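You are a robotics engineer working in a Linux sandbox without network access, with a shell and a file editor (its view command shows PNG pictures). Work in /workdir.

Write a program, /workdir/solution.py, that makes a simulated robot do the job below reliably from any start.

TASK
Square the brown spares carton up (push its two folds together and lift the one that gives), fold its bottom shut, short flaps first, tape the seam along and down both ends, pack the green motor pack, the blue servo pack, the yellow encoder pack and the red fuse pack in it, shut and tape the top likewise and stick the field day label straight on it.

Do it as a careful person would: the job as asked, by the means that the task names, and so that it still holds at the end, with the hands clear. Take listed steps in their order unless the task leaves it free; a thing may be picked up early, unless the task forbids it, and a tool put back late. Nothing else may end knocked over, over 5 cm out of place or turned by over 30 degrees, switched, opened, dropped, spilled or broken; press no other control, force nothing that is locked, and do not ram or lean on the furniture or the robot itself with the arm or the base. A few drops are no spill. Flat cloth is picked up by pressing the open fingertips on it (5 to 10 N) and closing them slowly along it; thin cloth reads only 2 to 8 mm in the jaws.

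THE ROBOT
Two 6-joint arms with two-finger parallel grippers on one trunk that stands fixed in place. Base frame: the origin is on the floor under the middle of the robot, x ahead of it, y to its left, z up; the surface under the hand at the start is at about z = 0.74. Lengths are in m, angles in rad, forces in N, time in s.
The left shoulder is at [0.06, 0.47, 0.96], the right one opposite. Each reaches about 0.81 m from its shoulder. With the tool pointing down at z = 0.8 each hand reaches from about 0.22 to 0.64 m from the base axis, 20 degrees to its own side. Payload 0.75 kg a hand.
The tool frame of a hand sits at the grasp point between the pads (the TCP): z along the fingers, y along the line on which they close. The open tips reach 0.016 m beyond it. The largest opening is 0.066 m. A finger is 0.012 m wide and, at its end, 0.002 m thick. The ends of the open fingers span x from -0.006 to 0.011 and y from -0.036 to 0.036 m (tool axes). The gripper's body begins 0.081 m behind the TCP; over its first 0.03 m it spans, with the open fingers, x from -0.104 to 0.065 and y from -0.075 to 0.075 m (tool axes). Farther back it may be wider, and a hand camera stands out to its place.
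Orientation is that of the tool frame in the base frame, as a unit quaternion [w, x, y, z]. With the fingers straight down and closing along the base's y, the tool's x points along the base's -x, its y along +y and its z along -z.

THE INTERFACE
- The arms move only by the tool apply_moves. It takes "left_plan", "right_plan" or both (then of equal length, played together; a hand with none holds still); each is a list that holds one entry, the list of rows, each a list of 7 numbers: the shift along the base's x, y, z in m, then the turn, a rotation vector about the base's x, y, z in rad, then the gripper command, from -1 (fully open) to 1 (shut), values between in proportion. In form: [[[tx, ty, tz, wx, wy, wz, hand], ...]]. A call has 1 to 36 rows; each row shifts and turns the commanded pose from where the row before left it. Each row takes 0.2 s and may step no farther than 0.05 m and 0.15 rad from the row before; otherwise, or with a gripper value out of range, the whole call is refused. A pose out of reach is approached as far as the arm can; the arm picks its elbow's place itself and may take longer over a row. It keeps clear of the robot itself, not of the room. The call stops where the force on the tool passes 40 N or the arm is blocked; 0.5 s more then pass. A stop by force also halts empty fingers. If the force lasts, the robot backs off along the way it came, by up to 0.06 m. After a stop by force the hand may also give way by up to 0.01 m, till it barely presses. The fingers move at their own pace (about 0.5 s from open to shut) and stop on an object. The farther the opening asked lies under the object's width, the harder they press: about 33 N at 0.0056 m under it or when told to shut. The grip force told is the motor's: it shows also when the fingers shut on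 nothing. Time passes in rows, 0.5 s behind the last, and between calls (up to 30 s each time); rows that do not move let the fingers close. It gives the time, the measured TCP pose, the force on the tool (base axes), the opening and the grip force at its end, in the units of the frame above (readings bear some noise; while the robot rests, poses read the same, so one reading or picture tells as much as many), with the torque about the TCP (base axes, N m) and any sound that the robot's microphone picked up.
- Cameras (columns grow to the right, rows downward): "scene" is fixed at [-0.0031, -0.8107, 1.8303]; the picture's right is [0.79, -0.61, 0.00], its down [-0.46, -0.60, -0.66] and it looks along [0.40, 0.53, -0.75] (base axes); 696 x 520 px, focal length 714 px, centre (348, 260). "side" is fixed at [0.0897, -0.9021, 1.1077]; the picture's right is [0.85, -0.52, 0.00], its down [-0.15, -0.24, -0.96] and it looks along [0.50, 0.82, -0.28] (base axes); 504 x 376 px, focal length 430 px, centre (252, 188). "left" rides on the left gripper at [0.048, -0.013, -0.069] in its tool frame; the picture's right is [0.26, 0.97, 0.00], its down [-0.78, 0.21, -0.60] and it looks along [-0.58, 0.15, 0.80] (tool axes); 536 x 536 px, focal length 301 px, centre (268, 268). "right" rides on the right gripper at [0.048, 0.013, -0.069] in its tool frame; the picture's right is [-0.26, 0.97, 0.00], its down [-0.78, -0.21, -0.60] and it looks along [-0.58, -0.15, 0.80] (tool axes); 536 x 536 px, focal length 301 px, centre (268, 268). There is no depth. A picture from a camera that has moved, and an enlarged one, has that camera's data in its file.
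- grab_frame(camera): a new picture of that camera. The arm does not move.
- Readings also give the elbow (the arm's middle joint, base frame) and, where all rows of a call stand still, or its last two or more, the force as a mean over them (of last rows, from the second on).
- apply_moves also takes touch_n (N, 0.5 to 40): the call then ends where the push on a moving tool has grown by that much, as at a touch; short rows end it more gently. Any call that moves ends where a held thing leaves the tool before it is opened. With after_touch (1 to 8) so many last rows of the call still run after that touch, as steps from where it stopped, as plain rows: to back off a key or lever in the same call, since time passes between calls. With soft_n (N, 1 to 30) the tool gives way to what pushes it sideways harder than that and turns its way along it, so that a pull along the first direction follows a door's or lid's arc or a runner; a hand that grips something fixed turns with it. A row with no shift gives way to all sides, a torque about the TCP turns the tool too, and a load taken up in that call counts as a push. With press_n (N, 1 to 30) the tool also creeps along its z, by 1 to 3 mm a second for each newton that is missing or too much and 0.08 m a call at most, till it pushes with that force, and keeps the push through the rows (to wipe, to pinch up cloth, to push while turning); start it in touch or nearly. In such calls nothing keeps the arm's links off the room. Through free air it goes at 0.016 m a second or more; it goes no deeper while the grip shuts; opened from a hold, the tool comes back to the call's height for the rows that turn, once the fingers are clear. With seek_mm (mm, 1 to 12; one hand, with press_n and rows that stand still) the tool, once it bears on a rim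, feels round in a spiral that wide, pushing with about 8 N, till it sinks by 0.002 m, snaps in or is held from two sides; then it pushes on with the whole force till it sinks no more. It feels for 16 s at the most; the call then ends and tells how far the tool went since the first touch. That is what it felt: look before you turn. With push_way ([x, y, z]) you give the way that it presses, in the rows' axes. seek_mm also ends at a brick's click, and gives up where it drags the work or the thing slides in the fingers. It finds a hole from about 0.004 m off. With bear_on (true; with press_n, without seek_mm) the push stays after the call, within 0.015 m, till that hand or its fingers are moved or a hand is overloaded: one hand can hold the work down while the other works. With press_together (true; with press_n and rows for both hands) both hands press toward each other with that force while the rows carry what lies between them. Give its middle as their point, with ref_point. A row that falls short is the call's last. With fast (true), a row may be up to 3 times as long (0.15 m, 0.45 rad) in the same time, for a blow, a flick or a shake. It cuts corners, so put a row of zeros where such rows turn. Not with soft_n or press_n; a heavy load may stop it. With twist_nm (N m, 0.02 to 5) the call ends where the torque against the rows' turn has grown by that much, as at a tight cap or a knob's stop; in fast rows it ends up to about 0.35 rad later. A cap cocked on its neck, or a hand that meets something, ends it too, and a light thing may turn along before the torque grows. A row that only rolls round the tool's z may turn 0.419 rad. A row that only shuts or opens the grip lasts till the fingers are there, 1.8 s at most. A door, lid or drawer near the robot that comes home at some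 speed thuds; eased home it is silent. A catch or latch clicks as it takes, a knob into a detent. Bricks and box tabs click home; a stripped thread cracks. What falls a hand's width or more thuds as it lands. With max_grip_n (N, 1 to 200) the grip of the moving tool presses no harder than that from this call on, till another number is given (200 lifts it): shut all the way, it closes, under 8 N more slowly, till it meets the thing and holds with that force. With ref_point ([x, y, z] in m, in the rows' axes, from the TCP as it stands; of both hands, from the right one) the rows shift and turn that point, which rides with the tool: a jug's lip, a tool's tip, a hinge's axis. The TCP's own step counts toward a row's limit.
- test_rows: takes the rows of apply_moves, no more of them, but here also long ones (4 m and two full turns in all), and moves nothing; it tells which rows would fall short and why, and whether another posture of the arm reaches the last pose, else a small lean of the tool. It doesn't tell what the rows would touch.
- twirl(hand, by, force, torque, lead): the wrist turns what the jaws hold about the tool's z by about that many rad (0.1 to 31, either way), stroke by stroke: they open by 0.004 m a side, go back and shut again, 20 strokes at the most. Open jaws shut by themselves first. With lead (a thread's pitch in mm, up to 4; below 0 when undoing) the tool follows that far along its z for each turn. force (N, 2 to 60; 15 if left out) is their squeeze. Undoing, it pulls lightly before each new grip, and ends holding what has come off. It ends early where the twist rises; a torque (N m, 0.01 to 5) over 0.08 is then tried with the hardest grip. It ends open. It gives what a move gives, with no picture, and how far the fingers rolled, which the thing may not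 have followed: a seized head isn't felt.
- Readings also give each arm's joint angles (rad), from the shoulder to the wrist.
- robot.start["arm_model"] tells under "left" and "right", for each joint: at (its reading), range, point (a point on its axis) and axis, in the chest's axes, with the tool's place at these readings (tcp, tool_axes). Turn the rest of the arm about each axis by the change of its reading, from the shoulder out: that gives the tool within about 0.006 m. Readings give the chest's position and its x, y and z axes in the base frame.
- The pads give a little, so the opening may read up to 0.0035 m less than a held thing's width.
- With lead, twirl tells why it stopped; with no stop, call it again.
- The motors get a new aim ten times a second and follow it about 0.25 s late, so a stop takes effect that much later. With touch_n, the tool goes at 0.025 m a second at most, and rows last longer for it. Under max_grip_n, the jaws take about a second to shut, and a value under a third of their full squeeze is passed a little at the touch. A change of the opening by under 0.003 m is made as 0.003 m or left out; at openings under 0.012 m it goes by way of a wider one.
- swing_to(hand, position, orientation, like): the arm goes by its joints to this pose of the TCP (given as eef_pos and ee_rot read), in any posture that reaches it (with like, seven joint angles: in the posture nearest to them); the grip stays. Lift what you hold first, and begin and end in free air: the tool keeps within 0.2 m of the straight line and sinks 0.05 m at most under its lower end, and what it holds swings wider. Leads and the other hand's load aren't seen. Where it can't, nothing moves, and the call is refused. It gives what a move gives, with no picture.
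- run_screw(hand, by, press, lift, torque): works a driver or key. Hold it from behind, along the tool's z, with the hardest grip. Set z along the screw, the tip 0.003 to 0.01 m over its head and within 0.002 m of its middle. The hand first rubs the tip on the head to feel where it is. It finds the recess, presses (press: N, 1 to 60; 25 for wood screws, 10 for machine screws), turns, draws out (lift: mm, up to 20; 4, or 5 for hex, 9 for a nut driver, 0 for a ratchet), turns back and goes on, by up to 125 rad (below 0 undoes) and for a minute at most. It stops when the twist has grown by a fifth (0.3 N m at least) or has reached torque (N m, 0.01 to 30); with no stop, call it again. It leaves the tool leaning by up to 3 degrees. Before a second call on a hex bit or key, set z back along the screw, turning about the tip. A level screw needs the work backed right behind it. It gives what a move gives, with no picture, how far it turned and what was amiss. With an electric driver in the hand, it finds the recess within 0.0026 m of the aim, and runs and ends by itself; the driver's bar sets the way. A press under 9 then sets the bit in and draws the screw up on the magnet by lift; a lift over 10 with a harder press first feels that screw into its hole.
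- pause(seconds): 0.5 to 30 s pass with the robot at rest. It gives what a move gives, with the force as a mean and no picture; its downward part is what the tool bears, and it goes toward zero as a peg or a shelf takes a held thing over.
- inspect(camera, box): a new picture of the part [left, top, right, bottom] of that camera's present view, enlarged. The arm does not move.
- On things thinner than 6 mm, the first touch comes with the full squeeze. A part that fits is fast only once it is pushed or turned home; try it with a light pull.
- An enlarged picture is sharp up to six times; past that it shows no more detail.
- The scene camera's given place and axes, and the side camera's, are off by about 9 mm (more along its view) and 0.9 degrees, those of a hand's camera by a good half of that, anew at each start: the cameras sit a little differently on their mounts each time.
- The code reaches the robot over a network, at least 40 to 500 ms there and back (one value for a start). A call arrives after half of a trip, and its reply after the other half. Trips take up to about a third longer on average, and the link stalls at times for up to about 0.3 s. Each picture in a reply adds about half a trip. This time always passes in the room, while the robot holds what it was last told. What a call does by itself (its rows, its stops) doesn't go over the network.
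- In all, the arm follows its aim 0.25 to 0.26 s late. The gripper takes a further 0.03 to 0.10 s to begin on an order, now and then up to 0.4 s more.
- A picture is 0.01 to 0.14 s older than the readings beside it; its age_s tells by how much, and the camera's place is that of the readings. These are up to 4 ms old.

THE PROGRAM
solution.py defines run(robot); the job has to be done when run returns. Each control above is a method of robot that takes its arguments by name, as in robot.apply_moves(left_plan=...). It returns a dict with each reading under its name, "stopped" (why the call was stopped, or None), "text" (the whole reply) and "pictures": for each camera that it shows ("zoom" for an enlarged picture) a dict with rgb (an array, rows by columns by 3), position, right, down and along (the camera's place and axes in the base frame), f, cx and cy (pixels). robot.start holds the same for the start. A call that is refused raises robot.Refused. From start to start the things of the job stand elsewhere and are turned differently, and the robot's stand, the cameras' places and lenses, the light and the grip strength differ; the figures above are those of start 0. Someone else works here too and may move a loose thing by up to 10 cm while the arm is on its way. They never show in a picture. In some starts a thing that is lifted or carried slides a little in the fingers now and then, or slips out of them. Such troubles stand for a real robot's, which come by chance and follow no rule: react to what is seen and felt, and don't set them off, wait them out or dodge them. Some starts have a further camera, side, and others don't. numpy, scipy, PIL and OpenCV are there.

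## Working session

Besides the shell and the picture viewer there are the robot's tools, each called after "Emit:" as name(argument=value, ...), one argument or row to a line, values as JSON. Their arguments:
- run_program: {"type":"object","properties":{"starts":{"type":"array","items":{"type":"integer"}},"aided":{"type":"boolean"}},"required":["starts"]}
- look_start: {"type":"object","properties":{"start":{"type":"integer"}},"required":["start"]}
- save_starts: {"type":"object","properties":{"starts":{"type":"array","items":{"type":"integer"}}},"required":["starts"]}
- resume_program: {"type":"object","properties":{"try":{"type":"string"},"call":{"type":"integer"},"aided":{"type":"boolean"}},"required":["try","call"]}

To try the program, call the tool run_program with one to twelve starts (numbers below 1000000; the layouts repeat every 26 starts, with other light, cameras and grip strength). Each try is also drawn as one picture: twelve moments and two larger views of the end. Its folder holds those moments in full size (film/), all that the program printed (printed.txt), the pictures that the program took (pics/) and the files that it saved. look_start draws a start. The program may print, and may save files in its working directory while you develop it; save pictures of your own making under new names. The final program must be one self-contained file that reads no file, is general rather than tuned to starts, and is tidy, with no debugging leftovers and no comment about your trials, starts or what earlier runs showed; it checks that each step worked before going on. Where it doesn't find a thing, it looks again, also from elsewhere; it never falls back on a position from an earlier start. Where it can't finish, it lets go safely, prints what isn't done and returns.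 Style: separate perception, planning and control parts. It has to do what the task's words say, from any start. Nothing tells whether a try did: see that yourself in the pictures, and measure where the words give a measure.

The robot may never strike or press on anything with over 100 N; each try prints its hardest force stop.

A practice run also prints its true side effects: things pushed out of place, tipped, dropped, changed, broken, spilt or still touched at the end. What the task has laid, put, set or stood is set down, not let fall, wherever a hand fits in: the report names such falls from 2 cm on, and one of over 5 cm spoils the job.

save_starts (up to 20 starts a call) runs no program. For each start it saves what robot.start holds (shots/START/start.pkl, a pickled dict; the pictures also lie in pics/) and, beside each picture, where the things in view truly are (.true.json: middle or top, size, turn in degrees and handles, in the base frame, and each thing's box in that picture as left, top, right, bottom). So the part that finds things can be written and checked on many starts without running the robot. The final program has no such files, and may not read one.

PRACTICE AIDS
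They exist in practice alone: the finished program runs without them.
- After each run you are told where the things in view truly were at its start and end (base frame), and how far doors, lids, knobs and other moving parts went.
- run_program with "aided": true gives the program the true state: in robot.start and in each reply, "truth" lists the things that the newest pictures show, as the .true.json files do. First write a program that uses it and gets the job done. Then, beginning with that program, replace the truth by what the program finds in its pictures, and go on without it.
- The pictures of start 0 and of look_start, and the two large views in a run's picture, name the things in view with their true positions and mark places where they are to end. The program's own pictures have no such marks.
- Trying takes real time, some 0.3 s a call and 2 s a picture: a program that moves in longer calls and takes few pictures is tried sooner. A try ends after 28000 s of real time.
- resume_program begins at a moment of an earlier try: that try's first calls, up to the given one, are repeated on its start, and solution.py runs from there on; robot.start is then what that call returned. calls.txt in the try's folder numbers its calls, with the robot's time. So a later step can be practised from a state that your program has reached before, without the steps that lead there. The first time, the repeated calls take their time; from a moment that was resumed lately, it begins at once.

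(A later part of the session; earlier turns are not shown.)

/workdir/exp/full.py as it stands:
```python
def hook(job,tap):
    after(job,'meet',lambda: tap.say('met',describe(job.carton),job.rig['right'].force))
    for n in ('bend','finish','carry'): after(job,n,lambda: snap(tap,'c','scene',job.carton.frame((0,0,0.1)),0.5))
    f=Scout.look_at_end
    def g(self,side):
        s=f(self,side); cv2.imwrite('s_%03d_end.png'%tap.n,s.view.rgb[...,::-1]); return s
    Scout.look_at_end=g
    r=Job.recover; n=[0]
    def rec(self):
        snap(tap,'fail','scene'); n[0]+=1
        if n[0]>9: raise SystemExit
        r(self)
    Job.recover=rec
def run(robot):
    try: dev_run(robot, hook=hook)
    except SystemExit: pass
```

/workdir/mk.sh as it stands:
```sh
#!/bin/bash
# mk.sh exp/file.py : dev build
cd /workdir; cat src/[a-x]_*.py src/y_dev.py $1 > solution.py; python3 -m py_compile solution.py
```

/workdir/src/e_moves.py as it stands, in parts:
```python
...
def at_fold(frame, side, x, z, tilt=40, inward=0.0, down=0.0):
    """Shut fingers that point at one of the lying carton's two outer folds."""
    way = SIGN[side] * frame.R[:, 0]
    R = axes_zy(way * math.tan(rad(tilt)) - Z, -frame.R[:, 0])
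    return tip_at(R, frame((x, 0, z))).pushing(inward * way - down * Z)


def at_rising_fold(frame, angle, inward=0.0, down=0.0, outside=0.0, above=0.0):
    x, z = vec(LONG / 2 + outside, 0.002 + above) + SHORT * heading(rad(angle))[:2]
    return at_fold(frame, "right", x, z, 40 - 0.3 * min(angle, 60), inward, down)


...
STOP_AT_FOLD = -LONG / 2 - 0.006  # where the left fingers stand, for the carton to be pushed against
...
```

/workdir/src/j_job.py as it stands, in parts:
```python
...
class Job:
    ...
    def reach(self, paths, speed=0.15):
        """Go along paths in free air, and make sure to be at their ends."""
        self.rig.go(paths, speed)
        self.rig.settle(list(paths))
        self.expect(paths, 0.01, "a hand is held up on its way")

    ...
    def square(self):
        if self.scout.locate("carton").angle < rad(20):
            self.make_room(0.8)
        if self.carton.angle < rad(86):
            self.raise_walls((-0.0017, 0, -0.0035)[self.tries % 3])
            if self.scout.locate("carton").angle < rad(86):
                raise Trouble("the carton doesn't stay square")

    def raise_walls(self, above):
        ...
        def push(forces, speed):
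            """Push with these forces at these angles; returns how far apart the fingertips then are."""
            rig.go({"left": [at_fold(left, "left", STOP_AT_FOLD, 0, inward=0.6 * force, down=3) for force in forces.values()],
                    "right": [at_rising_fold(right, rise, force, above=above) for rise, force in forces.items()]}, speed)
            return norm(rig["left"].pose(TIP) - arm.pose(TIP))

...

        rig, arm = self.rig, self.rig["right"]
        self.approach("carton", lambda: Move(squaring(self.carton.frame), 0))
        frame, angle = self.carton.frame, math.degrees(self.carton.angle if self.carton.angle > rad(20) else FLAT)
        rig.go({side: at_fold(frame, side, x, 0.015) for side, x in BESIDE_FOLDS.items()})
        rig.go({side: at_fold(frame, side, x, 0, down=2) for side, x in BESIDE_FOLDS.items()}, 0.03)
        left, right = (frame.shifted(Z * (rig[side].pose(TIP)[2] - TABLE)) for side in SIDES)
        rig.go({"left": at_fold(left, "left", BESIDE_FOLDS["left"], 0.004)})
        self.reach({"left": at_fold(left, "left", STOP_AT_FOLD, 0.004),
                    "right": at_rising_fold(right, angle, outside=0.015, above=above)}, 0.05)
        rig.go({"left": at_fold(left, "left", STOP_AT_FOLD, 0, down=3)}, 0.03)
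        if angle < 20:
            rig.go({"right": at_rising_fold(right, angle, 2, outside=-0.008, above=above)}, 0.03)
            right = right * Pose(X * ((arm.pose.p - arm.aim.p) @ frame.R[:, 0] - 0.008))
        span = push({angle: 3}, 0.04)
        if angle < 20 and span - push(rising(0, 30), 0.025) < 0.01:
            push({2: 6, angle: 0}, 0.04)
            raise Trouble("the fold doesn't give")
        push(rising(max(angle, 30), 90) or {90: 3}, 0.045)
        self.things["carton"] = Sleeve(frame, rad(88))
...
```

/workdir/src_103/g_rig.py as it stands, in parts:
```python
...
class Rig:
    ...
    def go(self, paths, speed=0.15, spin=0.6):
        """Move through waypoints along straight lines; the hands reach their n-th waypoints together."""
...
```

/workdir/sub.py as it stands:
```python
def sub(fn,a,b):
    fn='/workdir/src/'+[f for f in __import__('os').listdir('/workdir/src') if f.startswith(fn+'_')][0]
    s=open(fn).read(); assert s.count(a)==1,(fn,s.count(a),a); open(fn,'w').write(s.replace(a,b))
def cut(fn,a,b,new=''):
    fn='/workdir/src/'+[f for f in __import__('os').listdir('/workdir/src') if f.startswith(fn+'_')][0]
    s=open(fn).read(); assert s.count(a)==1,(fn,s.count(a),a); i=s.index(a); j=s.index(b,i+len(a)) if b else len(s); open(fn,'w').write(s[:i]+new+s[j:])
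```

```bash
cd /workdir; cat > /tmp/ed.py <<'E'
from sub import *
sub('j','(-0.0017, 0, -0.0035)[self.tries % 3]','(-0.0007, 0.0008, -0.002)[self.tries % 3]')
sub('j','at_fold(left, "left", STOP_AT_FOLD, 0, inward=0.6 * force, down=3)','at_fold(left, "left", STOP_AT_FOLD, 0.002, inward=0.6 * force)')
sub('j','''        self.reach({"left": at_fold(left, "left", STOP_AT_FOLD, 0.004),
                    "right": at_rising_fold(right, angle, outside=0.015, above=above)}, 0.05)
        rig.go({"left": at_fold(left, "left", STOP_AT_FOLD, 0, down=3)}, 0.03)
''','''        self.reach({"left": at_fold(left, "left", STOP_AT_FOLD, 0.002),
                    "right": at_rising_fold(right, angle, outside=0.015, above=above)}, 0.05)
''')
E
PYTHONPATH=. python3 /tmp/ed.py; ./mk.sh exp/full.py; cp -r src src_109
```

```text
(no output)
```

Emit:
run_program(
  starts=[52,53,54,55,56,57,58,59,60,61],
  aided=true,
)

```text
start 52: the program ran to its end; ended at 1519 s after 794 calls; force stops 0; side effects: none; picture: runs/109_start52/film.png
truly, at the start (base frame, m): brown spares carton middle [0.526, -0.203, 0.742], turned -84.0 degrees; green motor pack middle [0.368, -0.038, 0.76], turned -35.0 degrees; brown spares carton inside top [0.482, -0.208, 0.818], turned -84.0 degrees; blue servo pack middle [0.516, -0.033, 0.757], turned 90.0 degrees; yellow encoder pack middle [0.45, 0.188, 0.759], turned 167.0 degrees; red fuse pack middle [0.363, 0.071, 0.752], turned -14.0 degrees; field day label middle [0.581, 0.077, 0.815], turned -91.0 degrees; brown spares carton left bottom flap middle [0.438, -0.178, 0.748], turned to 0.0 degrees (shut 90.0, open 0.0); brown spares carton front bottom flap middle [0.438, -0.213, 0.742], turned to 0.0 degrees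 (shut 90.0, open 0.0); brown spares carton left wall middle [0.522, -0.168, 0.748], turned to 2.0 degrees (shut 90.0, open 0.0); brown spares carton back bottom flap middle [0.455, -0.362, 0.751], turned to 0.0 degrees (shut 90.0, open 0.0); brown spares carton right bottom flap middle [0.463, -0.397, 0.744], turned to -0.0 degrees (shut 90.0, open 0.0); brown spares carton back wall middle [0.543, -0.352, 0.751], turned to 178.0 degrees (shut 90.0, open 0.0); brown spares carton right wall middle [0.547, -0.387, 0.744], turned to 2.0 degrees (shut 90.0, open 0.0); brown spares carton left top flap middle [0.607, -0.159, 0.748], turned to 0.0 degrees (shut 90.0, open 0.0); brown spares carton front top flap middle [0.614, -0.193, 0.742], turned to 0.0 degrees (shut 90.0, open 0.0)
truly, at the end (base frame, m): brown spares carton middle [0.465, -0.091, 0.792], turned -57.0 degrees; green motor pack middle [0.433, -0.117, 0.767], turned -57.0 degrees; brown spares carton inside top [0.401, -0.132, 0.748], turned -57.0 degrees; blue servo pack middle [0.359, -0.163, 0.76], turned -57.0 degrees; yellow encoder pack middle [0.39, -0.146, 0.792], turned 33.0 degrees; red fuse pack middle [0.437, -0.115, 0.803], turned 33.0 degrees; field day label middle [0.379, -0.153, 0.845], turned -151.0 degrees; brown spares carton right top flap middle [0.442, -0.198, 0.836], turned to 94.4 degrees (shut 90.0, open 0.0); brown spares carton back top flap middle [0.372, -0.159, 0.843], turned to 90.4 degrees (shut 90.0, open 0.0); brown spares carton back wall middle [0.34, -0.18, 0.792], turned to 92.5 degrees (shut 90.0, open 0.0); brown spares carton right wall middle [0.464, -0.229, 0.792], turned to 87.5 degrees (shut 90.0, open 0.0); brown spares carton front top flap middle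 [0.433, -0.111, 0.843], turned to 90.4 degrees (shut 90.0, open 0.0); brown spares carton left top flap middle [0.364, -0.073, 0.836], turned to 94.3 degrees (shut 90.0, open 0.0); brown spares carton right bottom flap middle [0.442, -0.198, 0.745], turned to 89.7 degrees (shut 90.0, open 0.0); brown spares carton back bottom flap middle [0.372, -0.159, 0.742], turned to 90.0 degrees (shut 90.0, open 0.0); parcel tape roll middle [0.58, 0.28, 0.764], turned 90.0 degrees
truly, parts that move: brown spares carton left bottom flap turns from 90 (shut) to 0 (open) degrees: 0 at the start, 0 to 155.1 on the way, 89.7 at the end; brown spares carton front bottom flap turns from 90 (shut) to 0 (open) degrees: 0 at the start, -25.3 to 90.5 on the way, 90 at the end; brown spares carton left wall turns from 90 (shut) to 0 (open) degrees: 2 at the start, 2 to 135 on the way, 87.5 at the end; brown spares carton back bottom flap turns from 90 (shut) to 0 (open) degrees: 0 at the start, -33.6 to 90.5 on the way, 90 at the end; brown spares carton right bottom flap turns from 90 (shut) to 0 (open) degrees: -0 at the start, -0 to 155.6 on the way, 89.7 at the end; brown spares carton back wall turns from 90 (shut) to 0 (open) degrees: 178 at the start, 45 to 178 on the way, 92.5 at the end; brown spares carton right wall turns from 90 (shut) to 0 (open) degrees: 2 at the start, 2 to 135 on the way, 87.5 at the end; brown spares carton left top flap turns from 90 (shut) to 0 (open) degrees: 0 at the start, 0 to 155.3 on the way, 94.3 at the end
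Trouble in packing the yellow pack: the jaws missed the yellow pack.
done 794 1517.9

start 53: the program ran to its end; ended at 1438 s after 876 calls; force stops 0; side effects: none; picture: runs/109_start53/film.png
truly, at the start (base frame, m): brown spares carton middle [0.507, -0.142, 0.742], turned -87.0 degrees; green motor pack middle [0.399, 0.133, 0.76], turned -77.0 degrees; brown spares carton inside top [0.463, -0.144, 0.818], turned -87.0 degrees; blue servo pack middle [0.413, 0.015, 0.757], turned 4.0 degrees; yellow encoder pack middle [0.511, 0.115, 0.759], turned 103.0 degrees; red fuse pack middle [0.51, 0.272, 0.752], turned -162.0 degrees; field day label middle [0.644, 0.137, 0.815], turned -95.0 degrees; parcel tape roll middle [0.63, 0.33, 0.764], turned 90.0 degrees; label feeder middle [0.68, 0.133, 0.777], turned -95.0 degrees; brown spares carton left bottom flap middle [0.421, -0.111, 0.748], turned to 0.0 degrees (shut 90.0, open 0.0); brown spares carton front bottom flap middle [0.418, -0.146, 0.742], turned to 0.0 degrees (shut 90.0, open 0.0); brown spares carton left wall middle [0.506, -0.107, 0.748], turned to 2.0 degrees (shut 90.0, open 0.0); brown spares carton back bottom flap middle [0.425, -0.296, 0.751], turned to 0.0 degrees (shut 90.0, open 0.0); brown spares carton left top flap middle [0.59, -0.103, 0.748], turned to 0.0 degrees (shut 90.0, open 0.0); brown spares carton right bottom flap middle [0.431, -0.33, 0.744], turned to -0.0 degrees (shut 90.0, open 0.0); brown spares carton back wall middle [0.514, -0.292, 0.751], turned to 178.0 degrees (shut 90.0, open 0.0)
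truly, at the end (base frame, m): brown spares carton middle [0.489, -0.104, 0.792], turned -57.0 degrees; green motor pack middle [0.452, -0.127, 0.767], turned 125.0 degrees; brown spares carton inside top [0.424, -0.146, 0.748], turned -57.0 degrees; blue servo pack middle [0.397, -0.165, 0.76], turned 124.0 degrees; yellow encoder pack middle [0.402, -0.166, 0.796], turned -146.0 degrees; red fuse pack middle [0.455, -0.129, 0.799], turned 35.0 degrees; field day label middle [0.4, -0.169, 0.845], turned -143.0 degrees; brown spares carton back top flap middle [0.395, -0.173, 0.843], turned to 90.4 degrees (shut 90.0, open 0.0); brown spares carton right top flap middle [0.465, -0.212, 0.836], turned to 94.2 degrees (shut 90.0, open 0.0); brown spares carton back wall middle [0.363, -0.194, 0.792], turned to 92.5 degrees (shut 90.0, open 0.0); brown spares carton right wall middle [0.487, -0.243, 0.792], turned to 87.5 degrees (shut 90.0, open 0.0); brown spares carton front top flap middle [0.457, -0.125, 0.843], turned to 90.3 degrees (shut 90.0, open 0.0); brown spares carton left top flap middle [0.387, -0.086, 0.837], turned to 93.6 degrees (shut 90.0, open 0.0); brown spares carton right bottom flap middle [0.465, -0.211, 0.745], turned to 89.7 degrees (shut 90.0, open 0.0); brown spares carton back bottom flap middle [0.395, -0.173, 0.742], turned to 90.0 degrees (shut 90.0, open 0.0); brown spares carton left wall middle [0.365, -0.055, 0.792], turned to 87.5 degrees (shut 90.0, open 0.0)
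truly, parts that move: brown spares carton left bottom flap turns from 90 (shut) to 0 (open) degrees: 0 at the start, 0 to 154.9 on the way, 89.7 at the end; brown spares carton front bottom flap turns from 90 (shut) to 0 (open) degrees: 0 at the start, -25.1 to 90.4 on the way, 90 at the end; brown spares carton left wall turns from 90 (shut) to 0 (open) degrees: 2 at the start, 2 to 135 on the way, 87.5 at the end; brown spares carton back bottom flap turns from 90 (shut) to 0 (open) degrees: 0 at the start, -35.5 to 90.4 on the way, 90 at the end; brown spares carton left top flap turns from 90 (shut) to 0 (open) degrees: 0 at the start, 0 to 154.5 on the way, 93.6 at the end; brown spares carton right bottom flap turns from 90 (shut) to 0 (open) degrees: -0 at the start, -0 to 155.7 on the way, 89.7 at the end; brown spares carton back wall turns from 90 (shut) to 0 (open) degrees: 178 at the start, 45 to 178 on the way, 92.5 at the end; brown spares carton right wall turns from 90 (shut) to 0 (open) degrees: 2 at the start, 2 to 135 on the way, 87.5 at the end
Trouble in making room: the jaws missed the blue pack.
Trouble in squaring the carton up: the fold doesn't give.
Trouble in packing the green pack: there is no room or no reach to take the green pack.
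Trouble in packing the green pack: there is no room or no reach to take the green pack.
Trouble in packing the blue pack: stopped in row 5 (left hand): the held thing left the tool; the commanded pose is now the measured one.
done 876 1438.0

start 54: the program ran to its end; ended at 1571 s after 939 calls; force stops 0; side effects: none; picture: runs/109_start54/film.png
truly, at the start (base frame, m): brown spares carton middle [0.419, -0.161, 0.742], turned -74.0 degrees; green motor pack middle [0.448, 0.062, 0.76], turned -99.0 degrees; brown spares carton inside top [0.376, -0.173, 0.818], turned -74.0 degrees; blue servo pack middle [0.48, 0.187, 0.757], turned -167.0 degrees; yellow encoder pack middle [0.461, 0.271, 0.759], turned 45.0 degrees; red fuse pack middle [0.365, 0.214, 0.752], turned -3.0 degrees; field day label middle [0.604, 0.054, 0.815], turned -55.0 degrees; brown spares carton left bottom flap middle [0.327, -0.15, 0.748], turned to 0.0 degrees (shut 90.0, open 0.0); brown spares carton front bottom flap middle [0.333, -0.185, 0.742], turned to 0.0 degrees (shut 90.0, open 0.0); brown spares carton left wall middle [0.409, -0.128, 0.748], turned to 2.0 degrees (shut 90.0, open 0.0); brown spares carton left top flap middle [0.491, -0.105, 0.748], turned to 0.0 degrees (shut 90.0, open 0.0); brown spares carton back bottom flap middle [0.374, -0.33, 0.751], turned to 0.0 degrees (shut 90.0, open 0.0); label feeder middle [0.634, 0.075, 0.777], turned -55.0 degrees; brown spares carton back wall middle [0.459, -0.306, 0.751], turned to 178.0 degrees (shut 90.0, open 0.0); brown spares carton right bottom flap middle [0.387, -0.362, 0.744], turned to -0.0 degrees (shut 90.0, open 0.0); brown spares carton front top flap middle [0.504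, -0.137, 0.742], turned to 0.0 degrees (shut 90.0, open 0.0)
truly, at the end (base frame, m): brown spares carton middle [0.459, 0.177, 0.792], turned -90.0 degrees; green motor pack middle [0.416, 0.18, 0.767], turned -91.0 degrees; brown spares carton inside top [0.383, 0.177, 0.748], turned -90.0 degrees; blue servo pack middle [0.348, 0.185, 0.761], turned -91.0 degrees; yellow encoder pack middle [0.352, 0.181, 0.797], turned -2.0 degrees; red fuse pack middle [0.42, 0.178, 0.799], turned 179.0 degrees; field day label middle [0.604, 0.054, 0.815], turned -55.0 degrees; brown spares carton front top flap middle [0.421, 0.177, 0.843], turned to 90.3 degrees (shut 90.0, open 0.0); brown spares carton right top flap middle [0.384, 0.106, 0.837], turned to 93.6 degrees (shut 90.0, open 0.0); brown spares carton back top flap middle [0.344, 0.182, 0.843], turned to 90.1 degrees (shut 90.0, open 0.0); brown spares carton left top flap middle [0.381, 0.253, 0.837], turned to 93.8 degrees (shut 90.0, open 0.0); brown spares carton right wall middle [0.382, 0.068, 0.792], turned to 92.1 degrees (shut 90.0, open 0.0); brown spares carton left wall middle [0.383, 0.291, 0.792], turned to 92.1 degrees (shut 90.0, open 0.0); brown spares carton front bottom flap middle [0.421, 0.177, 0.742], turned to 90.0 degrees (shut 90.0, open 0.0); brown spares carton back wall middle [0.306, 0.182, 0.793], turned to 87.9 degrees (shut 90.0, open 0.0); label feeder middle [0.634, 0.075, 0.777], turned -55.0 degrees
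truly, parts that move: brown spares carton left bottom flap turns from 90 (shut) to 0 (open) degrees: 0 at the start, 0 to 154.9 on the way, 89.7 at the end; brown spares carton front bottom flap turns from 90 (shut) to 0 (open) degrees: 0 at the start, -25.7 to 90.4 on the way, 90 at the end; brown spares carton left wall turns from 90 (shut) to 0 (open) degrees: 2 at the start, 2 to 135 on the way, 92.1 at the end; brown spares carton left top flap turns from 90 (shut) to 0 (open) degrees: 0 at the start, 0 to 155.2 on the way, 93.8 at the end; brown spares carton back bottom flap turns from 90 (shut) to 0 (open) degrees: 0 at the start, -32.8 to 90.4 on the way, 89.9 at the end; brown spares carton back wall turns from 90 (shut) to 0 (open) degrees: 178 at the start, 45 to 178 on the way, 87.9 at the end; brown spares carton right bottom flap turns from 90 (shut) to 0 (open) degrees: -0 at the start, -0 to 154.6 on the way, 89.7 at the end; brown spares carton front top flap turns from 90 (shut) to 0 (open) degrees: 0 at the start, -103.9 to 90.5 on the way, 90.3 at the end
Trouble in squaring the carton up: stopped in row 11 (right hand): the arm was blocked; the commanded pose is now the measured one.
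Trouble in squaring the carton up: stopped in row 11 (right hand): the arm was blocked; the commanded pose is now the measured one.
Trouble in squaring the carton up: the fold doesn't give.
Trouble in sticking the label on: stopped in row 3 (right hand): the arm was blocked (hand on something outside); the commanded pose is now the measured one.
Trouble in sticking the label on: stopped in row 9 (right hand): the arm was blocked (hand on something outside); the commanded pose is now the measured one.
Trouble in sticking the label on: stopped in row 4 (right hand): the arm was blocked (hand on something outside); the commanded pose is now the measured one.
Trouble in sticking the label on: there is no room or no reach to take the label and stick it on.
Trouble in sticking the label on: there is no room or no reach to take the label and stick it on.
FAILED at 14 939

start 55: the program ran to its end; ended at 1285 s after 745 calls; force stops 0; side effects: none; picture: runs/109_start55/film.png
truly, at the start (base frame, m): green motor pack middle [0.454, -0.068, 0.76], turned 173.0 degrees; brown spares carton inside top [0.472, -0.227, 0.818], turned -111.0 degrees; blue servo pack middle [0.48, 0.024, 0.757], turned -17.0 degrees; yellow encoder pack middle [0.357, 0.157, 0.759], turned 136.0 degrees; red fuse pack middle [0.363, 0.006, 0.752], turned -160.0 degrees; field day label middle [0.576, 0.003, 0.815], turned -75.0 degrees; brown spares carton back wall middle [0.46, -0.383, 0.751], turned to 178.0 degrees (shut 90.0, open 0.0); brown spares carton right wall middle [0.447, -0.416, 0.744], turned to 2.0 degrees (shut 90.0, open 0.0); brown spares carton back bottom flap middle [0.377, -0.351, 0.751], turned to 0.0 degrees (shut 90.0, open 0.0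); brown spares carton back top flap middle [0.543, -0.415, 0.751], turned to 0.0 degrees (shut 90.0, open 0.0); brown spares carton right bottom flap middle [0.368, -0.385, 0.744], turned to -0.0 degrees (shut 90.0, open 0.0); brown spares carton right top flap middle [0.527, -0.446, 0.744], turned to -0.0 degrees (shut 90.0, open 0.0); brown spares carton front bottom flap middle [0.431, -0.211, 0.742], turned to 0.0 degrees (shut 90.0, open 0.0); brown spares carton left wall middle [0.526, -0.21, 0.748], turned to 2.0 degrees (shut 90.0, open 0.0); brown spares carton front top flap middle [0.597, -0.275, 0.742], turned to 0.0 degrees (shut 90.0, open 0.0); brown spares carton left bottom flap middle [0.447, -0.18, 0.748], turned to 0.0 degrees (shut 90.0, open 0.0)
truly, at the end (base frame, m): brown spares carton middle [0.322, -0.208, 0.866], turned -56.0 degrees; green motor pack middle [0.369, 0.338, 0.76], turned -24.0 degrees; brown spares carton inside top [0.386, -0.166, 0.911], turned -56.0 degrees; blue servo pack middle [0.468, 0.101, 0.757], turned -42.0 degrees; yellow encoder pack middle [0.407, 0.201, 0.759], turned 142.0 degrees; red fuse pack middle [0.486, 0.281, 0.752], turned 156.0 degrees; field day label middle [0.576, 0.003, 0.815], turned -75.0 degrees; brown spares carton left bottom flap middle [0.346, -0.107, 0.911], turned to 93.6 degrees (shut 90.0, open 0.0); brown spares carton left wall middle [0.326, -0.075, 0.866], turned to 87.6 degrees (shut 90.0, open 0.0); brown spares carton front bottom flap middle [0.354, -0.187, 0.917], turned to 90.4 degrees (shut 90.0, open 0.0); brown spares carton back bottom flap middle [0.422, -0.149, 0.917], turned to 90.4 degrees (shut 90.0, open 0.0); brown spares carton left top flap middle [0.326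, -0.075, 0.782], turned to 0.0 degrees (shut 90.0, open 0.0); brown spares carton back wall middle [0.453, -0.128, 0.866], turned to 92.4 degrees (shut 90.0, open 0.0); brown spares carton right bottom flap middle [0.43, -0.229, 0.911], turned to 93.6 degrees (shut 90.0, open 0.0); brown spares carton front top flap middle [0.323, -0.208, 0.778], turned to 1.0 degrees (shut 90.0, open 0.0); brown spares carton back top flap middle [0.453, -0.128, 0.778], turned to 0.8 degrees (shut 90.0, open 0.0)
truly, parts that move: brown spares carton back wall turns from 90 (shut) to 0 (open) degrees: 178 at the start, 45 to 178 on the way, 92.4 at the end; brown spares carton right wall turns from 90 (shut) to 0 (open) degrees: 2 at the start, 2 to 135 on the way, 87.6 at the end; brown spares carton back bottom flap turns from 90 (shut) to 0 (open) degrees: 0 at the start, -33.9 to 90.4 on the way, 90.4 at the end; brown spares carton back top flap turns from 90 (shut) to 0 (open) degrees: 0 at the start, -0.4 to 3 on the way, 0.8 at the end; brown spares carton right bottom flap turns from 90 (shut) to 0 (open) degrees: -0 at the start, -0 to 154.8 on the way, 93.6 at the end; brown spares carton right top flap turns from 90 (shut) to 0 (open) degrees: -0 at the start, -0.1 to -0 on the way, -0 at the end; brown spares carton front bottom flap turns from 90 (shut) to 0 (open) degrees: 0 at the start, -24.7 to 90.4 on the way, 90.4 at the end; brown spares carton left wall turns from 90 (shut) to 0 (open) degrees: 2 at the start, 2 to 135 on the way, 87.6 at the end
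Trouble in making room: the jaws missed the green pack.
Trouble in taping its bottom: the tape doesn't run all along the seam and down both ends.
Trouble in taping its bottom: the tape doesn't run all along the seam and down both ends.
Trouble in taping its bottom: the tape doesn't run all along the seam and down both ends.
Trouble in taping its bottom: the tape doesn't run all along the seam and down both ends.
Trouble in taping its bottom: the tape doesn't run all along the seam and down both ends.
FAILED at 5 745

start 56: the program ran to its end; ended at 1423 s after 884 calls; force stops 0; side effects: none; picture: runs/109_start56/film.png
truly, at the start (base frame, m): brown spares carton middle [0.477, -0.269, 0.742], turned -110.0 degrees; green motor pack middle [0.358, 0.073, 0.76], turned 117.0 degrees; brown spares carton inside top [0.435, -0.254, 0.818], turned -110.0 degrees; blue servo pack middle [0.44, -0.06, 0.757], turned 81.0 degrees; yellow encoder pack middle [0.45, 0.128, 0.759], turned 82.0 degrees; red fuse pack middle [0.325, -0.104, 0.752], turned 60.0 degrees; field day label middle [0.581, -0.025, 0.815], turned -64.0 degrees; brown spares carton back bottom flap middle [0.342, -0.38, 0.751], turned to 0.0 degrees (shut 90.0, open 0.0); brown spares carton right bottom flap middle [0.334, -0.415, 0.744], turned to -0.0 degrees (shut 90.0, open 0.0); brown spares carton back wall middle [0.426, -0.41, 0.751], turned to 178.0 degrees (shut 90.0, open 0.0); brown spares carton front bottom flap middle [0.393, -0.239, 0.742], turned to 0.0 degrees (shut 90.0, open 0.0); brown spares carton left bottom flap middle [0.409, -0.207, 0.748], turned to 0.0 degrees (shut 90.0, open 0.0); brown spares carton back top flap middle [0.509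, -0.44, 0.751], turned to 0.0 degrees (shut 90.0, open 0.0); brown spares carton left wall middle [0.489, -0.236, 0.748], turned to 2.0 degrees (shut 90.0, open 0.0); brown spares carton front top flap middle [0.56, -0.3, 0.742], turned to 0.0 degrees (shut 90.0, open 0.0); brown spares carton left top flap middle [0.568, -0.265, 0.748], turned to 0.0 degrees (shut 90.0, open 0.0)
truly, at the end (base frame, m): brown spares carton middle [0.492, 0.141, 0.792], turned -88.0 degrees; green motor pack middle [0.448, 0.143, 0.767], turned 92.0 degrees; brown spares carton inside top [0.415, 0.138, 0.748], turned -88.0 degrees; blue servo pack middle [0.381, 0.142, 0.76], turned 92.0 degrees; yellow encoder pack middle [0.388, 0.14, 0.796], turned 2.0 degrees; red fuse pack middle [0.451, 0.141, 0.799], turned 1.0 degrees; field day label middle [0.383, 0.141, 0.845], turned 2.0 degrees; brown spares carton left top flap middle [0.411, 0.214, 0.837], turned to 93.5 degrees (shut 90.0, open 0.0); brown spares carton left wall middle [0.411, 0.252, 0.792], turned to 91.7 degrees (shut 90.0, open 0.0); brown spares carton back top flap middle [0.377, 0.141, 0.843], turned to 90.5 degrees (shut 90.0, open 0.0); brown spares carton front top flap middle [0.454, 0.14, 0.843], turned to 90.4 degrees (shut 90.0, open 0.0); brown spares carton back wall middle [0.338, 0.14, 0.792], turned to 88.3 degrees (shut 90.0, open 0.0); brown spares carton left bottom flap middle [0.411, 0.214, 0.745], turned to 89.7 degrees (shut 90.0, open 0.0); brown spares carton right top flap middle [0.419, 0.067, 0.836], turned to 94.0 degrees (shut 90.0, open 0.0); brown spares carton back bottom flap middle [0.377, 0.141, 0.742], turned to 90.0 degrees (shut 90.0, open 0.0); brown spares carton front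 bottom flap middle [0.454, 0.14, 0.742], turned to 90.0 degrees (shut 90.0, open 0.0)
truly, parts that move: brown spares carton back bottom flap turns from 90 (shut) to 0 (open) degrees: 0 at the start, -31 to 90.5 on the way, 90 at the end; brown spares carton right bottom flap turns from 90 (shut) to 0 (open) degrees: -0 at the start, -0 to 155.1 on the way, 89.7 at the end; brown spares carton back wall turns from 90 (shut) to 0 (open) degrees: 178 at the start, 45 to 178 on the way, 88.3 at the end; brown spares carton front bottom flap turns from 90 (shut) to 0 (open) degrees: 0 at the start, -25.1 to 90.5 on the way, 90 at the end; brown spares carton left bottom flap turns from 90 (shut) to 0 (open) degrees: 0 at the start, 0 to 155.5 on the way, 89.7 at the end; brown spares carton back top flap turns from 90 (shut) to 0 (open) degrees: 0 at the start, -85.1 to 90.5 on the way, 90.5 at the end; brown spares carton left wall turns from 90 (shut) to 0 (open) degrees: 2 at the start, 2 to 135 on the way, 91.7 at the end; brown spares carton front top flap turns from 90 (shut) to 0 (open) degrees: 0 at the start, -101 to 90.5 on the way, 90.4 at the end
Trouble in making room: the jaws missed the red pack.
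Trouble in making room: stopped in row 1 (left hand): the held thing left the tool; the commanded pose is now the measured one.
Trouble in making room: there is no room or no reach to take the red pack.
Trouble in sticking the label on: stopped in row 4 (right hand): the arm was blocked (hand on something outside); the commanded pose is now the measured one.
done 884 1422.8

start 57: the program ran to its end; ended at 1581 s after 953 calls; force stops 0; side effects: none; picture: runs/109_start57/film.png
truly, at the start (base frame, m): brown spares carton middle [0.435, -0.276, 0.742], turned -90.0 degrees; green motor pack middle [0.366, -0.109, 0.76], turned -2.0 degrees; brown spares carton inside top [0.39, -0.276, 0.818], turned -90.0 degrees; blue servo pack middle [0.394, -0.002, 0.757], turned 76.0 degrees; yellow encoder pack middle [0.46, 0.115, 0.759], turned 63.0 degrees; red fuse pack middle [0.351, 0.148, 0.752], turned 47.0 degrees; field day label middle [0.635, -0.144, 0.815], turned -86.0 degrees; brown spares carton back wall middle [0.434, -0.426, 0.751], turned to 178.0 degrees (shut 90.0, open 0.0); brown spares carton back top flap middle [0.523, -0.426, 0.751], turned to 0.0 degrees (shut 90.0, open 0.0); brown spares carton right wall middle [0.434, -0.461, 0.744], turned to 2.0 degrees (shut 90.0, open 0.0); brown spares carton back bottom flap middle [0.346, -0.426, 0.751], turned to 0.0 degrees (shut 90.0, open 0.0); brown spares carton right top flap middle [0.519, -0.461, 0.744], turned to -0.0 degrees (shut 90.0, open 0.0); brown spares carton right bottom flap middle [0.35, -0.461, 0.744], turned to -0.0 degrees (shut 90.0, open 0.0); brown spares carton front top flap middle [0.523, -0.276, 0.742], turned to 0.0 degrees (shut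 90.0, open 0.0); brown spares carton left wall middle [0.435, -0.241, 0.748], turned to 2.0 degrees (shut 90.0, open 0.0); brown spares carton left top flap middle [0.52, -0.241, 0.748], turned to 0.0 degrees (shut 90.0, open 0.0)
truly, at the end (base frame, m): brown spares carton middle [0.486, 0.078, 0.792], turned -77.0 degrees; green motor pack middle [0.444, 0.071, 0.767], turned -73.0 degrees; brown spares carton inside top [0.411, 0.06, 0.748], turned -77.0 degrees; blue servo pack middle [0.378, 0.048, 0.76], turned 105.0 degrees; yellow encoder pack middle [0.373, 0.049, 0.796], turned 14.0 degrees; red fuse pack middle [0.448, 0.071, 0.799], turned 15.0 degrees; field day label middle [0.383, 0.051, 0.845], turned 14.0 degrees; brown spares carton left top flap middle [0.396, 0.129, 0.837], turned to 93.7 degrees (shut 90.0, open 0.0); brown spares carton left wall middle [0.386, 0.166, 0.792], turned to 87.4 degrees (shut 90.0, open 0.0); brown spares carton front top flap middle [0.448, 0.069, 0.843], turned to 90.3 degrees (shut 90.0, open 0.0); brown spares carton back top flap middle [0.375, 0.045, 0.843], turned to 90.4 degrees (shut 90.0, open 0.0); brown spares carton left bottom flap middle [0.396, 0.129, 0.745], turned to 89.7 degrees (shut 90.0, open 0.0); brown spares carton back wall middle [0.338, 0.036, 0.792], turned to 92.6 degrees (shut 90.0, open 0.0); brown spares carton right wall middle [0.438, -0.052, 0.792], turned to 87.4 degrees (shut 90.0, open 0.0); brown spares carton right top flap middle [0.427, -0.015, 0.837], turned to 93.6 degrees (shut 90.0, open 0.0); parcel tape roll middle [0.58, 0.18, 0.764], turned 90.0 degrees
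truly, parts that move: brown spares carton back wall turns from 90 (shut) to 0 (open) degrees: 178 at the start, 45 to 178 on the way, 92.6 at the end; brown spares carton back top flap turns from 90 (shut) to 0 (open) degrees: 0 at the start, -86.7 to 90.4 on the way, 90.4 at the end; brown spares carton right wall turns from 90 (shut) to 0 (open) degrees: 2 at the start, 2 to 135 on the way, 87.4 at the end; brown spares carton back bottom flap turns from 90 (shut) to 0 (open) degrees: 0 at the start, -32.3 to 90.5 on the way, 90 at the end; brown spares carton right top flap turns from 90 (shut) to 0 (open) degrees: -0 at the start, -0 to 154.8 on the way, 93.6 at the end; brown spares carton right bottom flap turns from 90 (shut) to 0 (open) degrees: -0 at the start, -0 to 155.4 on the way, 89.7 at the end; brown spares carton front top flap turns from 90 (shut) to 0 (open) degrees: 0 at the start, -93.3 to 90.4 on the way, 90.3 at the end; brown spares carton left wall turns from 90 (shut) to 0 (open) degrees: 2 at the start, 2 to 135 on the way, 87.4 at the end
Trouble in making room: stopped in row 5 (left hand): the held thing left the tool; the commanded pose is now the measured one.
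Trouble in packing the blue pack: the jaws missed the blue pack.
Trouble in taping its top: stopped in row 6 (right hand): the held thing left the tool; the commanded pose is now the measured one.
done 953 1580.6

start 58: the program ran to its end; ended at 390 s after 206 calls; force stops 5, the hardest at 42 N; side effects: none; picture: runs/109_start58/film.png
truly, at the start (base frame, m): brown spares carton middle [0.426, -0.277, 0.742], turned -113.0 degrees; green motor pack middle [0.315, -0.064, 0.76], turned -116.0 degrees; brown spares carton inside top [0.385, -0.26, 0.818], turned -113.0 degrees; blue servo pack middle [0.445, 0.026, 0.757], turned -83.0 degrees; yellow encoder pack middle [0.34, 0.073, 0.759], turned -14.0 degrees; red fuse pack middle [0.351, 0.211, 0.752], turned 48.0 degrees; field day label middle [0.564, -0.006, 0.815], turned -91.0 degrees; brown spares carton back top flap middle [0.45, -0.45, 0.751], turned to 0.0 degrees (shut 90.0, open 0.0); brown spares carton back wall middle [0.368, -0.415, 0.751], turned to 178.0 degrees (shut 90.0, open 0.0); brown spares carton right top flap middle [0.433, -0.481, 0.744], turned to -0.0 degrees (shut 90.0, open 0.0); brown spares carton right wall middle [0.354, -0.448, 0.744], turned to 2.0 degrees (shut 90.0, open 0.0); brown spares carton front top flap middle [0.508, -0.311, 0.742], turned to 0.0 degrees (shut 90.0, open 0.0); brown spares carton left top flap middle [0.518, -0.278, 0.748], turned to 0.0 degrees (shut 90.0, open 0.0); brown spares carton left wall middle [0.439, -0.245, 0.748], turned to 2.0 degrees (shut 90.0, open 0.0); brown spares carton back bottom flap middle [0.286, -0.381, 0.751], turned to 0.0 degrees (shut 90.0, open 0.0); label feeder middle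 [0.601, -0.007, 0.777], turned -91.0 degrees
truly, at the end (base frame, m): brown spares carton middle [0.426, -0.277, 0.742], turned -113.0 degrees; green motor pack middle [0.418, 0.339, 0.76], turned -18.0 degrees; brown spares carton inside top [0.385, -0.26, 0.818], turned -113.0 degrees; blue servo pack middle [0.457, 0.027, 0.757], turned -82.0 degrees; yellow encoder pack middle [0.296, 0.3, 0.759], turned 146.0 degrees; red fuse pack middle [0.351, 0.211, 0.752], turned 48.0 degrees; field day label middle [0.564, -0.006, 0.815], turned -91.0 degrees; parcel tape roll middle [0.53, 0.23, 0.764], turned 90.0 degrees; label feeder middle [0.601, -0.007, 0.777], turned -91.0 degrees; brown spares carton left bottom flap middle [0.361, -0.212, 0.748], turned to 0.0 degrees (shut 90.0, open 0.0); brown spares carton back wall middle [0.368, -0.415, 0.751], turned to 178.0 degrees (shut 90.0, open 0.0); brown spares carton back bottom flap middle [0.286, -0.381, 0.751], turned to 0.0 degrees (shut 90.0, open 0.0); brown spares carton left wall middle [0.439, -0.245, 0.748], turned to 2.0 degrees (shut 90.0, open 0.0); brown spares carton right wall middle [0.354, -0.448, 0.744], turned to 2.0 degrees (shut 90.0, open 0.0); brown spares carton front bottom flap middle [0.344, -0.243, 0.742], turned to 0.0 degrees (shut 90.0, open 0.0); brown spares carton right bottom flap middle [0.276, -0.415, 0.744], turned to -0.0 degrees (shut 90.0, open 0.0)
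truly, parts that move: brown spares carton back top flap turns from 90 (shut) to 0 (open) degrees: 0 at the start, 0 to 0 on the way, 0 at the end; brown spares carton back wall turns from 90 (shut) to 0 (open) degrees: 178 at the start, 178 to 178 on the way, 178 at the end; brown spares carton right top flap turns from 90 (shut) to 0 (open) degrees: -0 at the start, -0 to -0 on the way, -0 at the end; brown spares carton right wall turns from 90 (shut) to 0 (open) degrees: 2 at the start, 2 to 2 on the way, 2 at the end; brown spares carton front top flap turns from 90 (shut) to 0 (open) degrees: 0 at the start, 0 to 0 on the way, 0 at the end; brown spares carton left top flap turns from 90 (shut) to 0 (open) degrees: 0 at the start, 0 to 0 on the way, 0 at the end; brown spares carton left wall turns from 90 (shut) to 0 (open) degrees: 2 at the start, 2 to 2 on the way, 2 at the end; brown spares carton back bottom flap turns from 90 (shut) to 0 (open) degrees: 0 at the start, 0 to 0 on the way, 0 at the end
Trouble in making room: stopped in row 1 (left hand): the force on the tool passed its limit at 41 N (the readings are from after the stop); the commanded pose is now the measured one.
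Trouble in making room: stopped in row 1 (left hand): the force on the tool passed its limit at 42 N (the readings are from after the stop); the commanded pose is now the measured one.
Trouble in making room: stopped in row 1 (left hand): the force on the tool passed its limit at 41 N (the readings are from after the stop); the commanded pose is now the measured one.
Trouble in making room: stopped in row 1 (left hand): the force on the tool passed its limit at 40 N (the readings are from after the stop); the commanded pose is now the measured one.
Trouble in making room: stopped in row 1 (left hand): the force on the tool passed its limit at 41 N (the readings are from after the stop); the commanded pose is now the measured one.
FAILED at 1 206

start 59: the program ran to its end; ended at 754 s after 498 calls; force stops 0; side effects: none; picture: runs/109_start59/film.png
truly, at the start (base frame, m): brown spares carton middle [0.471, -0.182, 0.742], turned -105.0 degrees; green motor pack middle [0.359, -0.016, 0.76], turned -7.0 degrees; brown spares carton inside top [0.428, -0.17, 0.818], turned -105.0 degrees; blue servo pack middle [0.505, 0.034, 0.757], turned -89.0 degrees; yellow encoder pack middle [0.52, 0.161, 0.759], turned 88.0 degrees; red fuse pack middle [0.367, 0.078, 0.752], turned -173.0 degrees; field day label middle [0.611, 0.081, 0.815], turned -119.0 degrees; brown spares carton front bottom flap middle [0.385, -0.159, 0.742], turned to 0.0 degrees (shut 90.0, open 0.0); brown spares carton left bottom flap middle [0.398, -0.126, 0.748], turned to 0.0 degrees (shut 90.0, open 0.0); brown spares carton back bottom flap middle [0.346, -0.303, 0.751], turned to 0.0 degrees (shut 90.0, open 0.0); brown spares carton left wall middle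 [0.48, -0.148, 0.748], turned to 2.0 degrees (shut 90.0, open 0.0); brown spares carton back wall middle [0.432, -0.326, 0.751], turned to 178.0 degrees (shut 90.0, open 0.0); brown spares carton right bottom flap middle [0.341, -0.338, 0.744], turned to -0.0 degrees (shut 90.0, open 0.0); brown spares carton right wall middle [0.423, -0.361, 0.744], turned to 2.0 degrees (shut 90.0, open 0.0); brown spares carton left top flap middle [0.562, -0.17, 0.748], turned to 0.0 degrees (shut 90.0, open 0.0); brown spares carton front top flap middle [0.557, -0.205, 0.742], turned to 0.0 degrees (shut 90.0, open 0.0)
truly, at the end (base frame, m): brown spares carton middle [0.461, -0.1, 0.792], turned -53.0 degrees; green motor pack middle [0.357, 0.254, 0.76], turned -35.0 degrees; brown spares carton inside top [0.399, -0.146, 0.748], turned -53.0 degrees; blue servo pack middle [0.364, 0.373, 0.757], turned -18.0 degrees; yellow encoder pack middle [0.466, 0.314, 0.759], turned 159.0 degrees; red fuse pack middle [0.367, 0.078, 0.752], turned -173.0 degrees; field day label middle [0.611, 0.081, 0.815], turned -119.0 degrees; brown spares carton right top flap middle [0.465, -0.233, 0.877], turned to -0.1 degrees (shut 90.0, open 0.0); red tape gun middle [0.61, -0.56, 0.769], turned 6.0 degrees; brown spares carton left top flap middle [0.33, -0.055, 0.877], turned to 0.0 degrees (shut 90.0, open 0.0); parcel tape roll middle [0.58, 0.28, 0.764], turned 90.0 degrees; brown spares carton back top flap middle [0.312, -0.205, 0.869], turned to -46.8 degrees (shut 90.0, open 0.0); brown spares carton right wall middle [0.465, -0.233, 0.792], turned to 92.3 degrees (shut 90.0, open 0.0); parcel tape roll middle [0.42, -0.77, 0.764], turned 90.0 degrees; brown spares carton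 front top flap middle [0.485, -0.081, 0.866], turned to -53.2 degrees (shut 90.0, open 0.0); brown spares carton left wall middle [0.33, -0.055, 0.792], turned to 92.3 degrees (shut 90.0, open 0.0)
truly, parts that move: brown spares carton front bottom flap turns from 90 (shut) to 0 (open) degrees: 0 at the start, -25.5 to 90.4 on the way, 90.3 at the end; brown spares carton left bottom flap turns from 90 (shut) to 0 (open) degrees: 0 at the start, 0 to 155 on the way, 90.7 at the end; brown spares carton back bottom flap turns from 90 (shut) to 0 (open) degrees: 0 at the start, -31.4 to 90.4 on the way, 90.2 at the end; brown spares carton left wall turns from 90 (shut) to 0 (open) degrees: 2 at the start, 2 to 135 on the way, 92.3 at the end; brown spares carton back wall turns from 90 (shut) to 0 (open) degrees: 178 at the start, 45 to 178 on the way, 87.7 at the end; brown spares carton right bottom flap turns from 90 (shut) to 0 (open) degrees: -0 at the start, -0 to 155.1 on the way, 90.7 at the end; brown spares carton right wall turns from 90 (shut) to 0 (open) degrees: 2 at the start, 2 to 135 on the way, 92.3 at the end; brown spares carton left top flap turns from 90 (shut) to 0 (open) degrees: 0 at the start, 0 to 0 on the way, 0 at the end
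Trouble in packing the green pack: there is no room or no reach to put the green pack down.
Trouble in packing the green pack: there is no room or no reach to put the green pack down.
Trouble in packing the green pack: there is no room or no reach to put the green pack down.
Trouble in packing the green pack: there is no room or no reach to put the green pack down.
Trouble in drawing clear: stopped in row 3 (left hand): the held thing left the tool; the commanded pose is now the measured one.
Trouble in packing the green pack: the green pack is not to be seen.
FAILED at 8 498

start 60: the program ran to its end; ended at 1531 s after 966 calls; force stops 0; side effects: none; picture: runs/109_start60/film.png
truly, at the start (base frame, m): brown spares carton middle [0.383, -0.287, 0.742], turned -7.0 degrees; green motor pack middle [0.329, 0.038, 0.76], turned -167.0 degrees; brown spares carton inside top [0.377, -0.331, 0.818], turned -7.0 degrees; blue servo pack middle [0.58, -0.101, 0.757], turned 53.0 degrees; yellow encoder pack middle [0.421, -0.121, 0.759], turned 109.0 degrees; red fuse pack middle [0.402, 0.117, 0.752], turned 161.0 degrees; field day label middle [0.501, 0.013, 0.815], turned -90.0 degrees; brown spares carton left bottom flap middle [0.337, -0.367, 0.748], turned to 0.0 degrees (shut 90.0, open 0.0); brown spares carton left top flap middle [0.359, -0.198, 0.748], turned to 0.0 degrees (shut 90.0, open 0.0); brown spares carton left wall middle [0.348, -0.282, 0.748], turned to 2.0 degrees (shut 90.0, open 0.0); brown spares carton front bottom flap middle [0.371, -0.375, 0.742], turned to 0.0 degrees (shut 90.0, open 0.0); label feeder middle [0.537, 0.013, 0.777], turned -90.0 degrees; brown spares carton front top flap middle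 [0.394, -0.199, 0.742], turned to 0.0 degrees (shut 90.0, open 0.0); brown spares carton back bottom flap middle [0.52, -0.394, 0.751], turned to 0.0 degrees (shut 90.0, open 0.0); brown spares carton back wall middle [0.532, -0.306, 0.751], turned to 178.0 degrees (shut 90.0, open 0.0); parcel tape roll middle [0.53, 0.23, 0.764], turned 90.0 degrees
truly, at the end (base frame, m): brown spares carton middle [0.452, -0.129, 0.792], turned -56.0 degrees; green motor pack middle [0.418, -0.15, 0.767], turned -58.0 degrees; brown spares carton inside top [0.388, -0.172, 0.748], turned -56.0 degrees; blue servo pack middle [0.36, -0.188, 0.76], turned -58.0 degrees; yellow encoder pack middle [0.361, -0.19, 0.796], turned 33.0 degrees; red fuse pack middle [0.418, -0.15, 0.799], turned 33.0 degrees; field day label middle [0.362, -0.188, 0.845], turned -149.0 degrees; brown spares carton right top flap middle [0.428, -0.231, 0.837], turned to 93.8 degrees (shut 90.0, open 0.0); brown spares carton back top flap middle [0.354, -0.19, 0.843], turned to 90.6 degrees (shut 90.0, open 0.0); brown spares carton back wall middle [0.322, -0.212, 0.792], turned to 88.8 degrees (shut 90.0, open 0.0); brown spares carton right wall middle [0.449, -0.264, 0.792], turned to 91.2 degrees (shut 90.0, open 0.0); brown spares carton front top flap middle [0.42, -0.15, 0.843], turned to 90.5 degrees (shut 90.0, open 0.0); brown spares carton left top flap middle [0.345, -0.109, 0.835], turned to 95.9 degrees (shut 90.0, open 0.0); brown spares carton right bottom flap middle [0.428, -0.231, 0.745], turned to 89.7 degrees (shut 90.0, open 0.0); brown spares carton back bottom flap middle [0.354, -0.19, 0.742], turned to 90.0 degrees (shut 90.0, open 0.0); parcel tape roll middle [0.53, 0.23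, 0.764], turned 90.0 degrees
truly, parts that move: brown spares carton left bottom flap turns from 90 (shut) to 0 (open) degrees: 0 at the start, 0 to 153.2 on the way, 89.7 at the end; brown spares carton left top flap turns from 90 (shut) to 0 (open) degrees: 0 at the start, 0 to 154.5 on the way, 95.9 at the end; brown spares carton left wall turns from 90 (shut) to 0 (open) degrees: 2 at the start, 2 to 135 on the way, 91.2 at the end; brown spares carton front bottom flap turns from 90 (shut) to 0 (open) degrees: 0 at the start, -25.4 to 90.5 on the way, 90 at the end; brown spares carton front top flap turns from 90 (shut) to 0 (open) degrees: 0 at the start, -92.5 to 90.5 on the way, 90.5 at the end; brown spares carton back bottom flap turns from 90 (shut) to 0 (open) degrees: 0 at the start, -39 to 90.6 on the way, 90 at the end; brown spares carton back wall turns from 90 (shut) to 0 (open) degrees: 178 at the start, 45 to 178 on the way, 88.8 at the end; brown spares carton right bottom flap turns from 90 (shut) to 0 (open) degrees: -0 at the start, -0.2 to 155.6 on the way, 89.7 at the end
Trouble in squaring the carton up: stopped in row 10 (right hand): the arm was blocked; the commanded pose is now the measured one.
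Trouble in squaring the carton up: stopped in row 10 (right hand): the arm was blocked; the commanded pose is now the measured one.
done 966 1530.6

start 61: the program ran to its end; ended at 406 s after 255 calls; force stops 0; side effects: none; picture: runs/109_start61/film.png
truly, at the start (base frame, m): brown spares carton middle [0.47, -0.275, 0.742], turned -90.0 degrees; green motor pack middle [0.338, 0.01, 0.76], turned -12.0 degrees; brown spares carton inside top [0.425, -0.275, 0.818], turned -90.0 degrees; blue servo pack middle [0.452, -0.125, 0.757], turned -175.0 degrees; yellow encoder pack middle [0.337, -0.09, 0.759], turned 120.0 degrees; red fuse pack middle [0.369, 0.132, 0.752], turned -57.0 degrees; field day label middle [0.575, -0.03, 0.815], turned -90.0 degrees; brown spares carton back bottom flap middle [0.381, -0.425, 0.751], turned to 0.0 degrees (shut 90.0, open 0.0); brown spares carton right bottom flap middle [0.385, -0.46, 0.744], turned to -0.0 degrees (shut 90.0, open 0.0); brown spares carton back wall middle [0.47, -0.425, 0.751], turned to 178.0 degrees (shut 90.0, open 0.0); brown spares carton right wall middle [0.47, -0.46, 0.744], turned to 2.0 degrees (shut 90.0, open 0.0); brown spares carton front bottom flap middle [0.381, -0.275, 0.742], turned to 0.0 degrees (shut 90.0, open 0.0); brown spares carton left bottom flap middle [0.385, -0.24, 0.748], turned to 0.0 degrees (shut 90.0, open 0.0); brown spares carton back top flap middle [0.559, -0.425, 0.751], turned to 0.0 degrees (shut 90.0, open 0.0); brown spares carton left wall middle [0.47, -0.24, 0.748], turned to 2.0 degrees (shut 90.0, open 0.0); brown spares carton right top flap middle [0.555, -0.46, 0.744], turned to -0.0 degrees (shut 90.0, open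 0.0)
truly, at the end (base frame, m): brown spares carton middle [0.348, -0.453, 0.742], turned -105.0 degrees; green motor pack middle [0.362, 0.276, 0.76], turned -32.0 degrees; brown spares carton inside top [0.305, -0.441, 0.819], turned -105.0 degrees; blue servo pack middle [0.428, 0.353, 0.757], turned -17.0 degrees; yellow encoder pack middle [0.522, 0.318, 0.759], turned 162.0 degrees; red fuse pack middle [0.441, 0.173, 0.752], turned -38.0 degrees; field day label middle [0.575, -0.03, 0.815], turned -90.0 degrees; brown spares carton back bottom flap middle [0.254, -0.462, 0.892], turned to -1.1 degrees (shut 90.0, open 0.0); brown spares carton back wall middle [0.34, -0.485, 0.892], turned to 103.0 degrees (shut 90.0, open 0.0); brown spares carton right bottom flap middle [0.233, -0.555, 0.816], turned to -0.0 degrees (shut 90.0, open 0.0); brown spares carton right wall middle [0.315, -0.577, 0.816], turned to 77.0 degrees (shut 90.0, open 0.0); brown spares carton left bottom flap middle [0.291, -0.338, 0.817], turned to -1.3 degrees (shut 90.0, open 0.0); brown spares carton back top flap middle [0.425, -0.508, 0.891], turned to 0.5 degrees (shut 90.0, open 0.0); brown spares carton front bottom flap middle [0.263, -0.43, 0.742], turned to -0.0 degrees (shut 90.0, open 0.0); brown spares carton left wall middle [0.373, -0.361, 0.817], turned to 77.0 degrees (shut 90.0, open 0.0); brown spares carton right top flap middle [0.397, -0.599, 0.816], turned to 0.1 degrees (shut 90.0, open 0.0)
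truly, parts that move: brown spares carton back bottom flap turns from 90 (shut) to 0 (open) degrees: 0 at the start, -3.5 to 0.4 on the way, -1.1 at the end; brown spares carton right bottom flap turns from 90 (shut) to 0 (open) degrees: -0 at the start, -0 to 0.5 on the way, -0 at the end; brown spares carton back wall turns from 90 (shut) to 0 (open) degrees: 178 at the start, 45 to 178 on the way, 103 at the end; brown spares carton right wall turns from 90 (shut) to 0 (open) degrees: 2 at the start, 2 to 135 on the way, 77 at the end; brown spares carton front bottom flap turns from 90 (shut) to 0 (open) degrees: 0 at the start, 0 to 1 on the way, -0 at the end; brown spares carton left bottom flap turns from 90 (shut) to 0 (open) degrees: 0 at the start, -1.3 to 0.1 on the way, -1.3 at the end; brown spares carton back top flap turns from 90 (shut) to 0 (open) degrees: 0 at the start, 0 to 0.6 on the way, 0.5 at the end; brown spares carton left wall turns from 90 (shut) to 0 (open) degrees: 2 at the start, 2 to 135 on the way, 77 at the end
Trouble in squaring the carton up: the fold doesn't give.
Trouble in squaring the carton up: the carton doesn't stay square.
Trouble in squaring the carton up: a move of the left arm is out of reach.
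Trouble in squaring the carton up: a move of the left arm is out of reach.
Trouble in squaring the carton up: a move of the left arm is out of reach.
FAILED at 2 255
```

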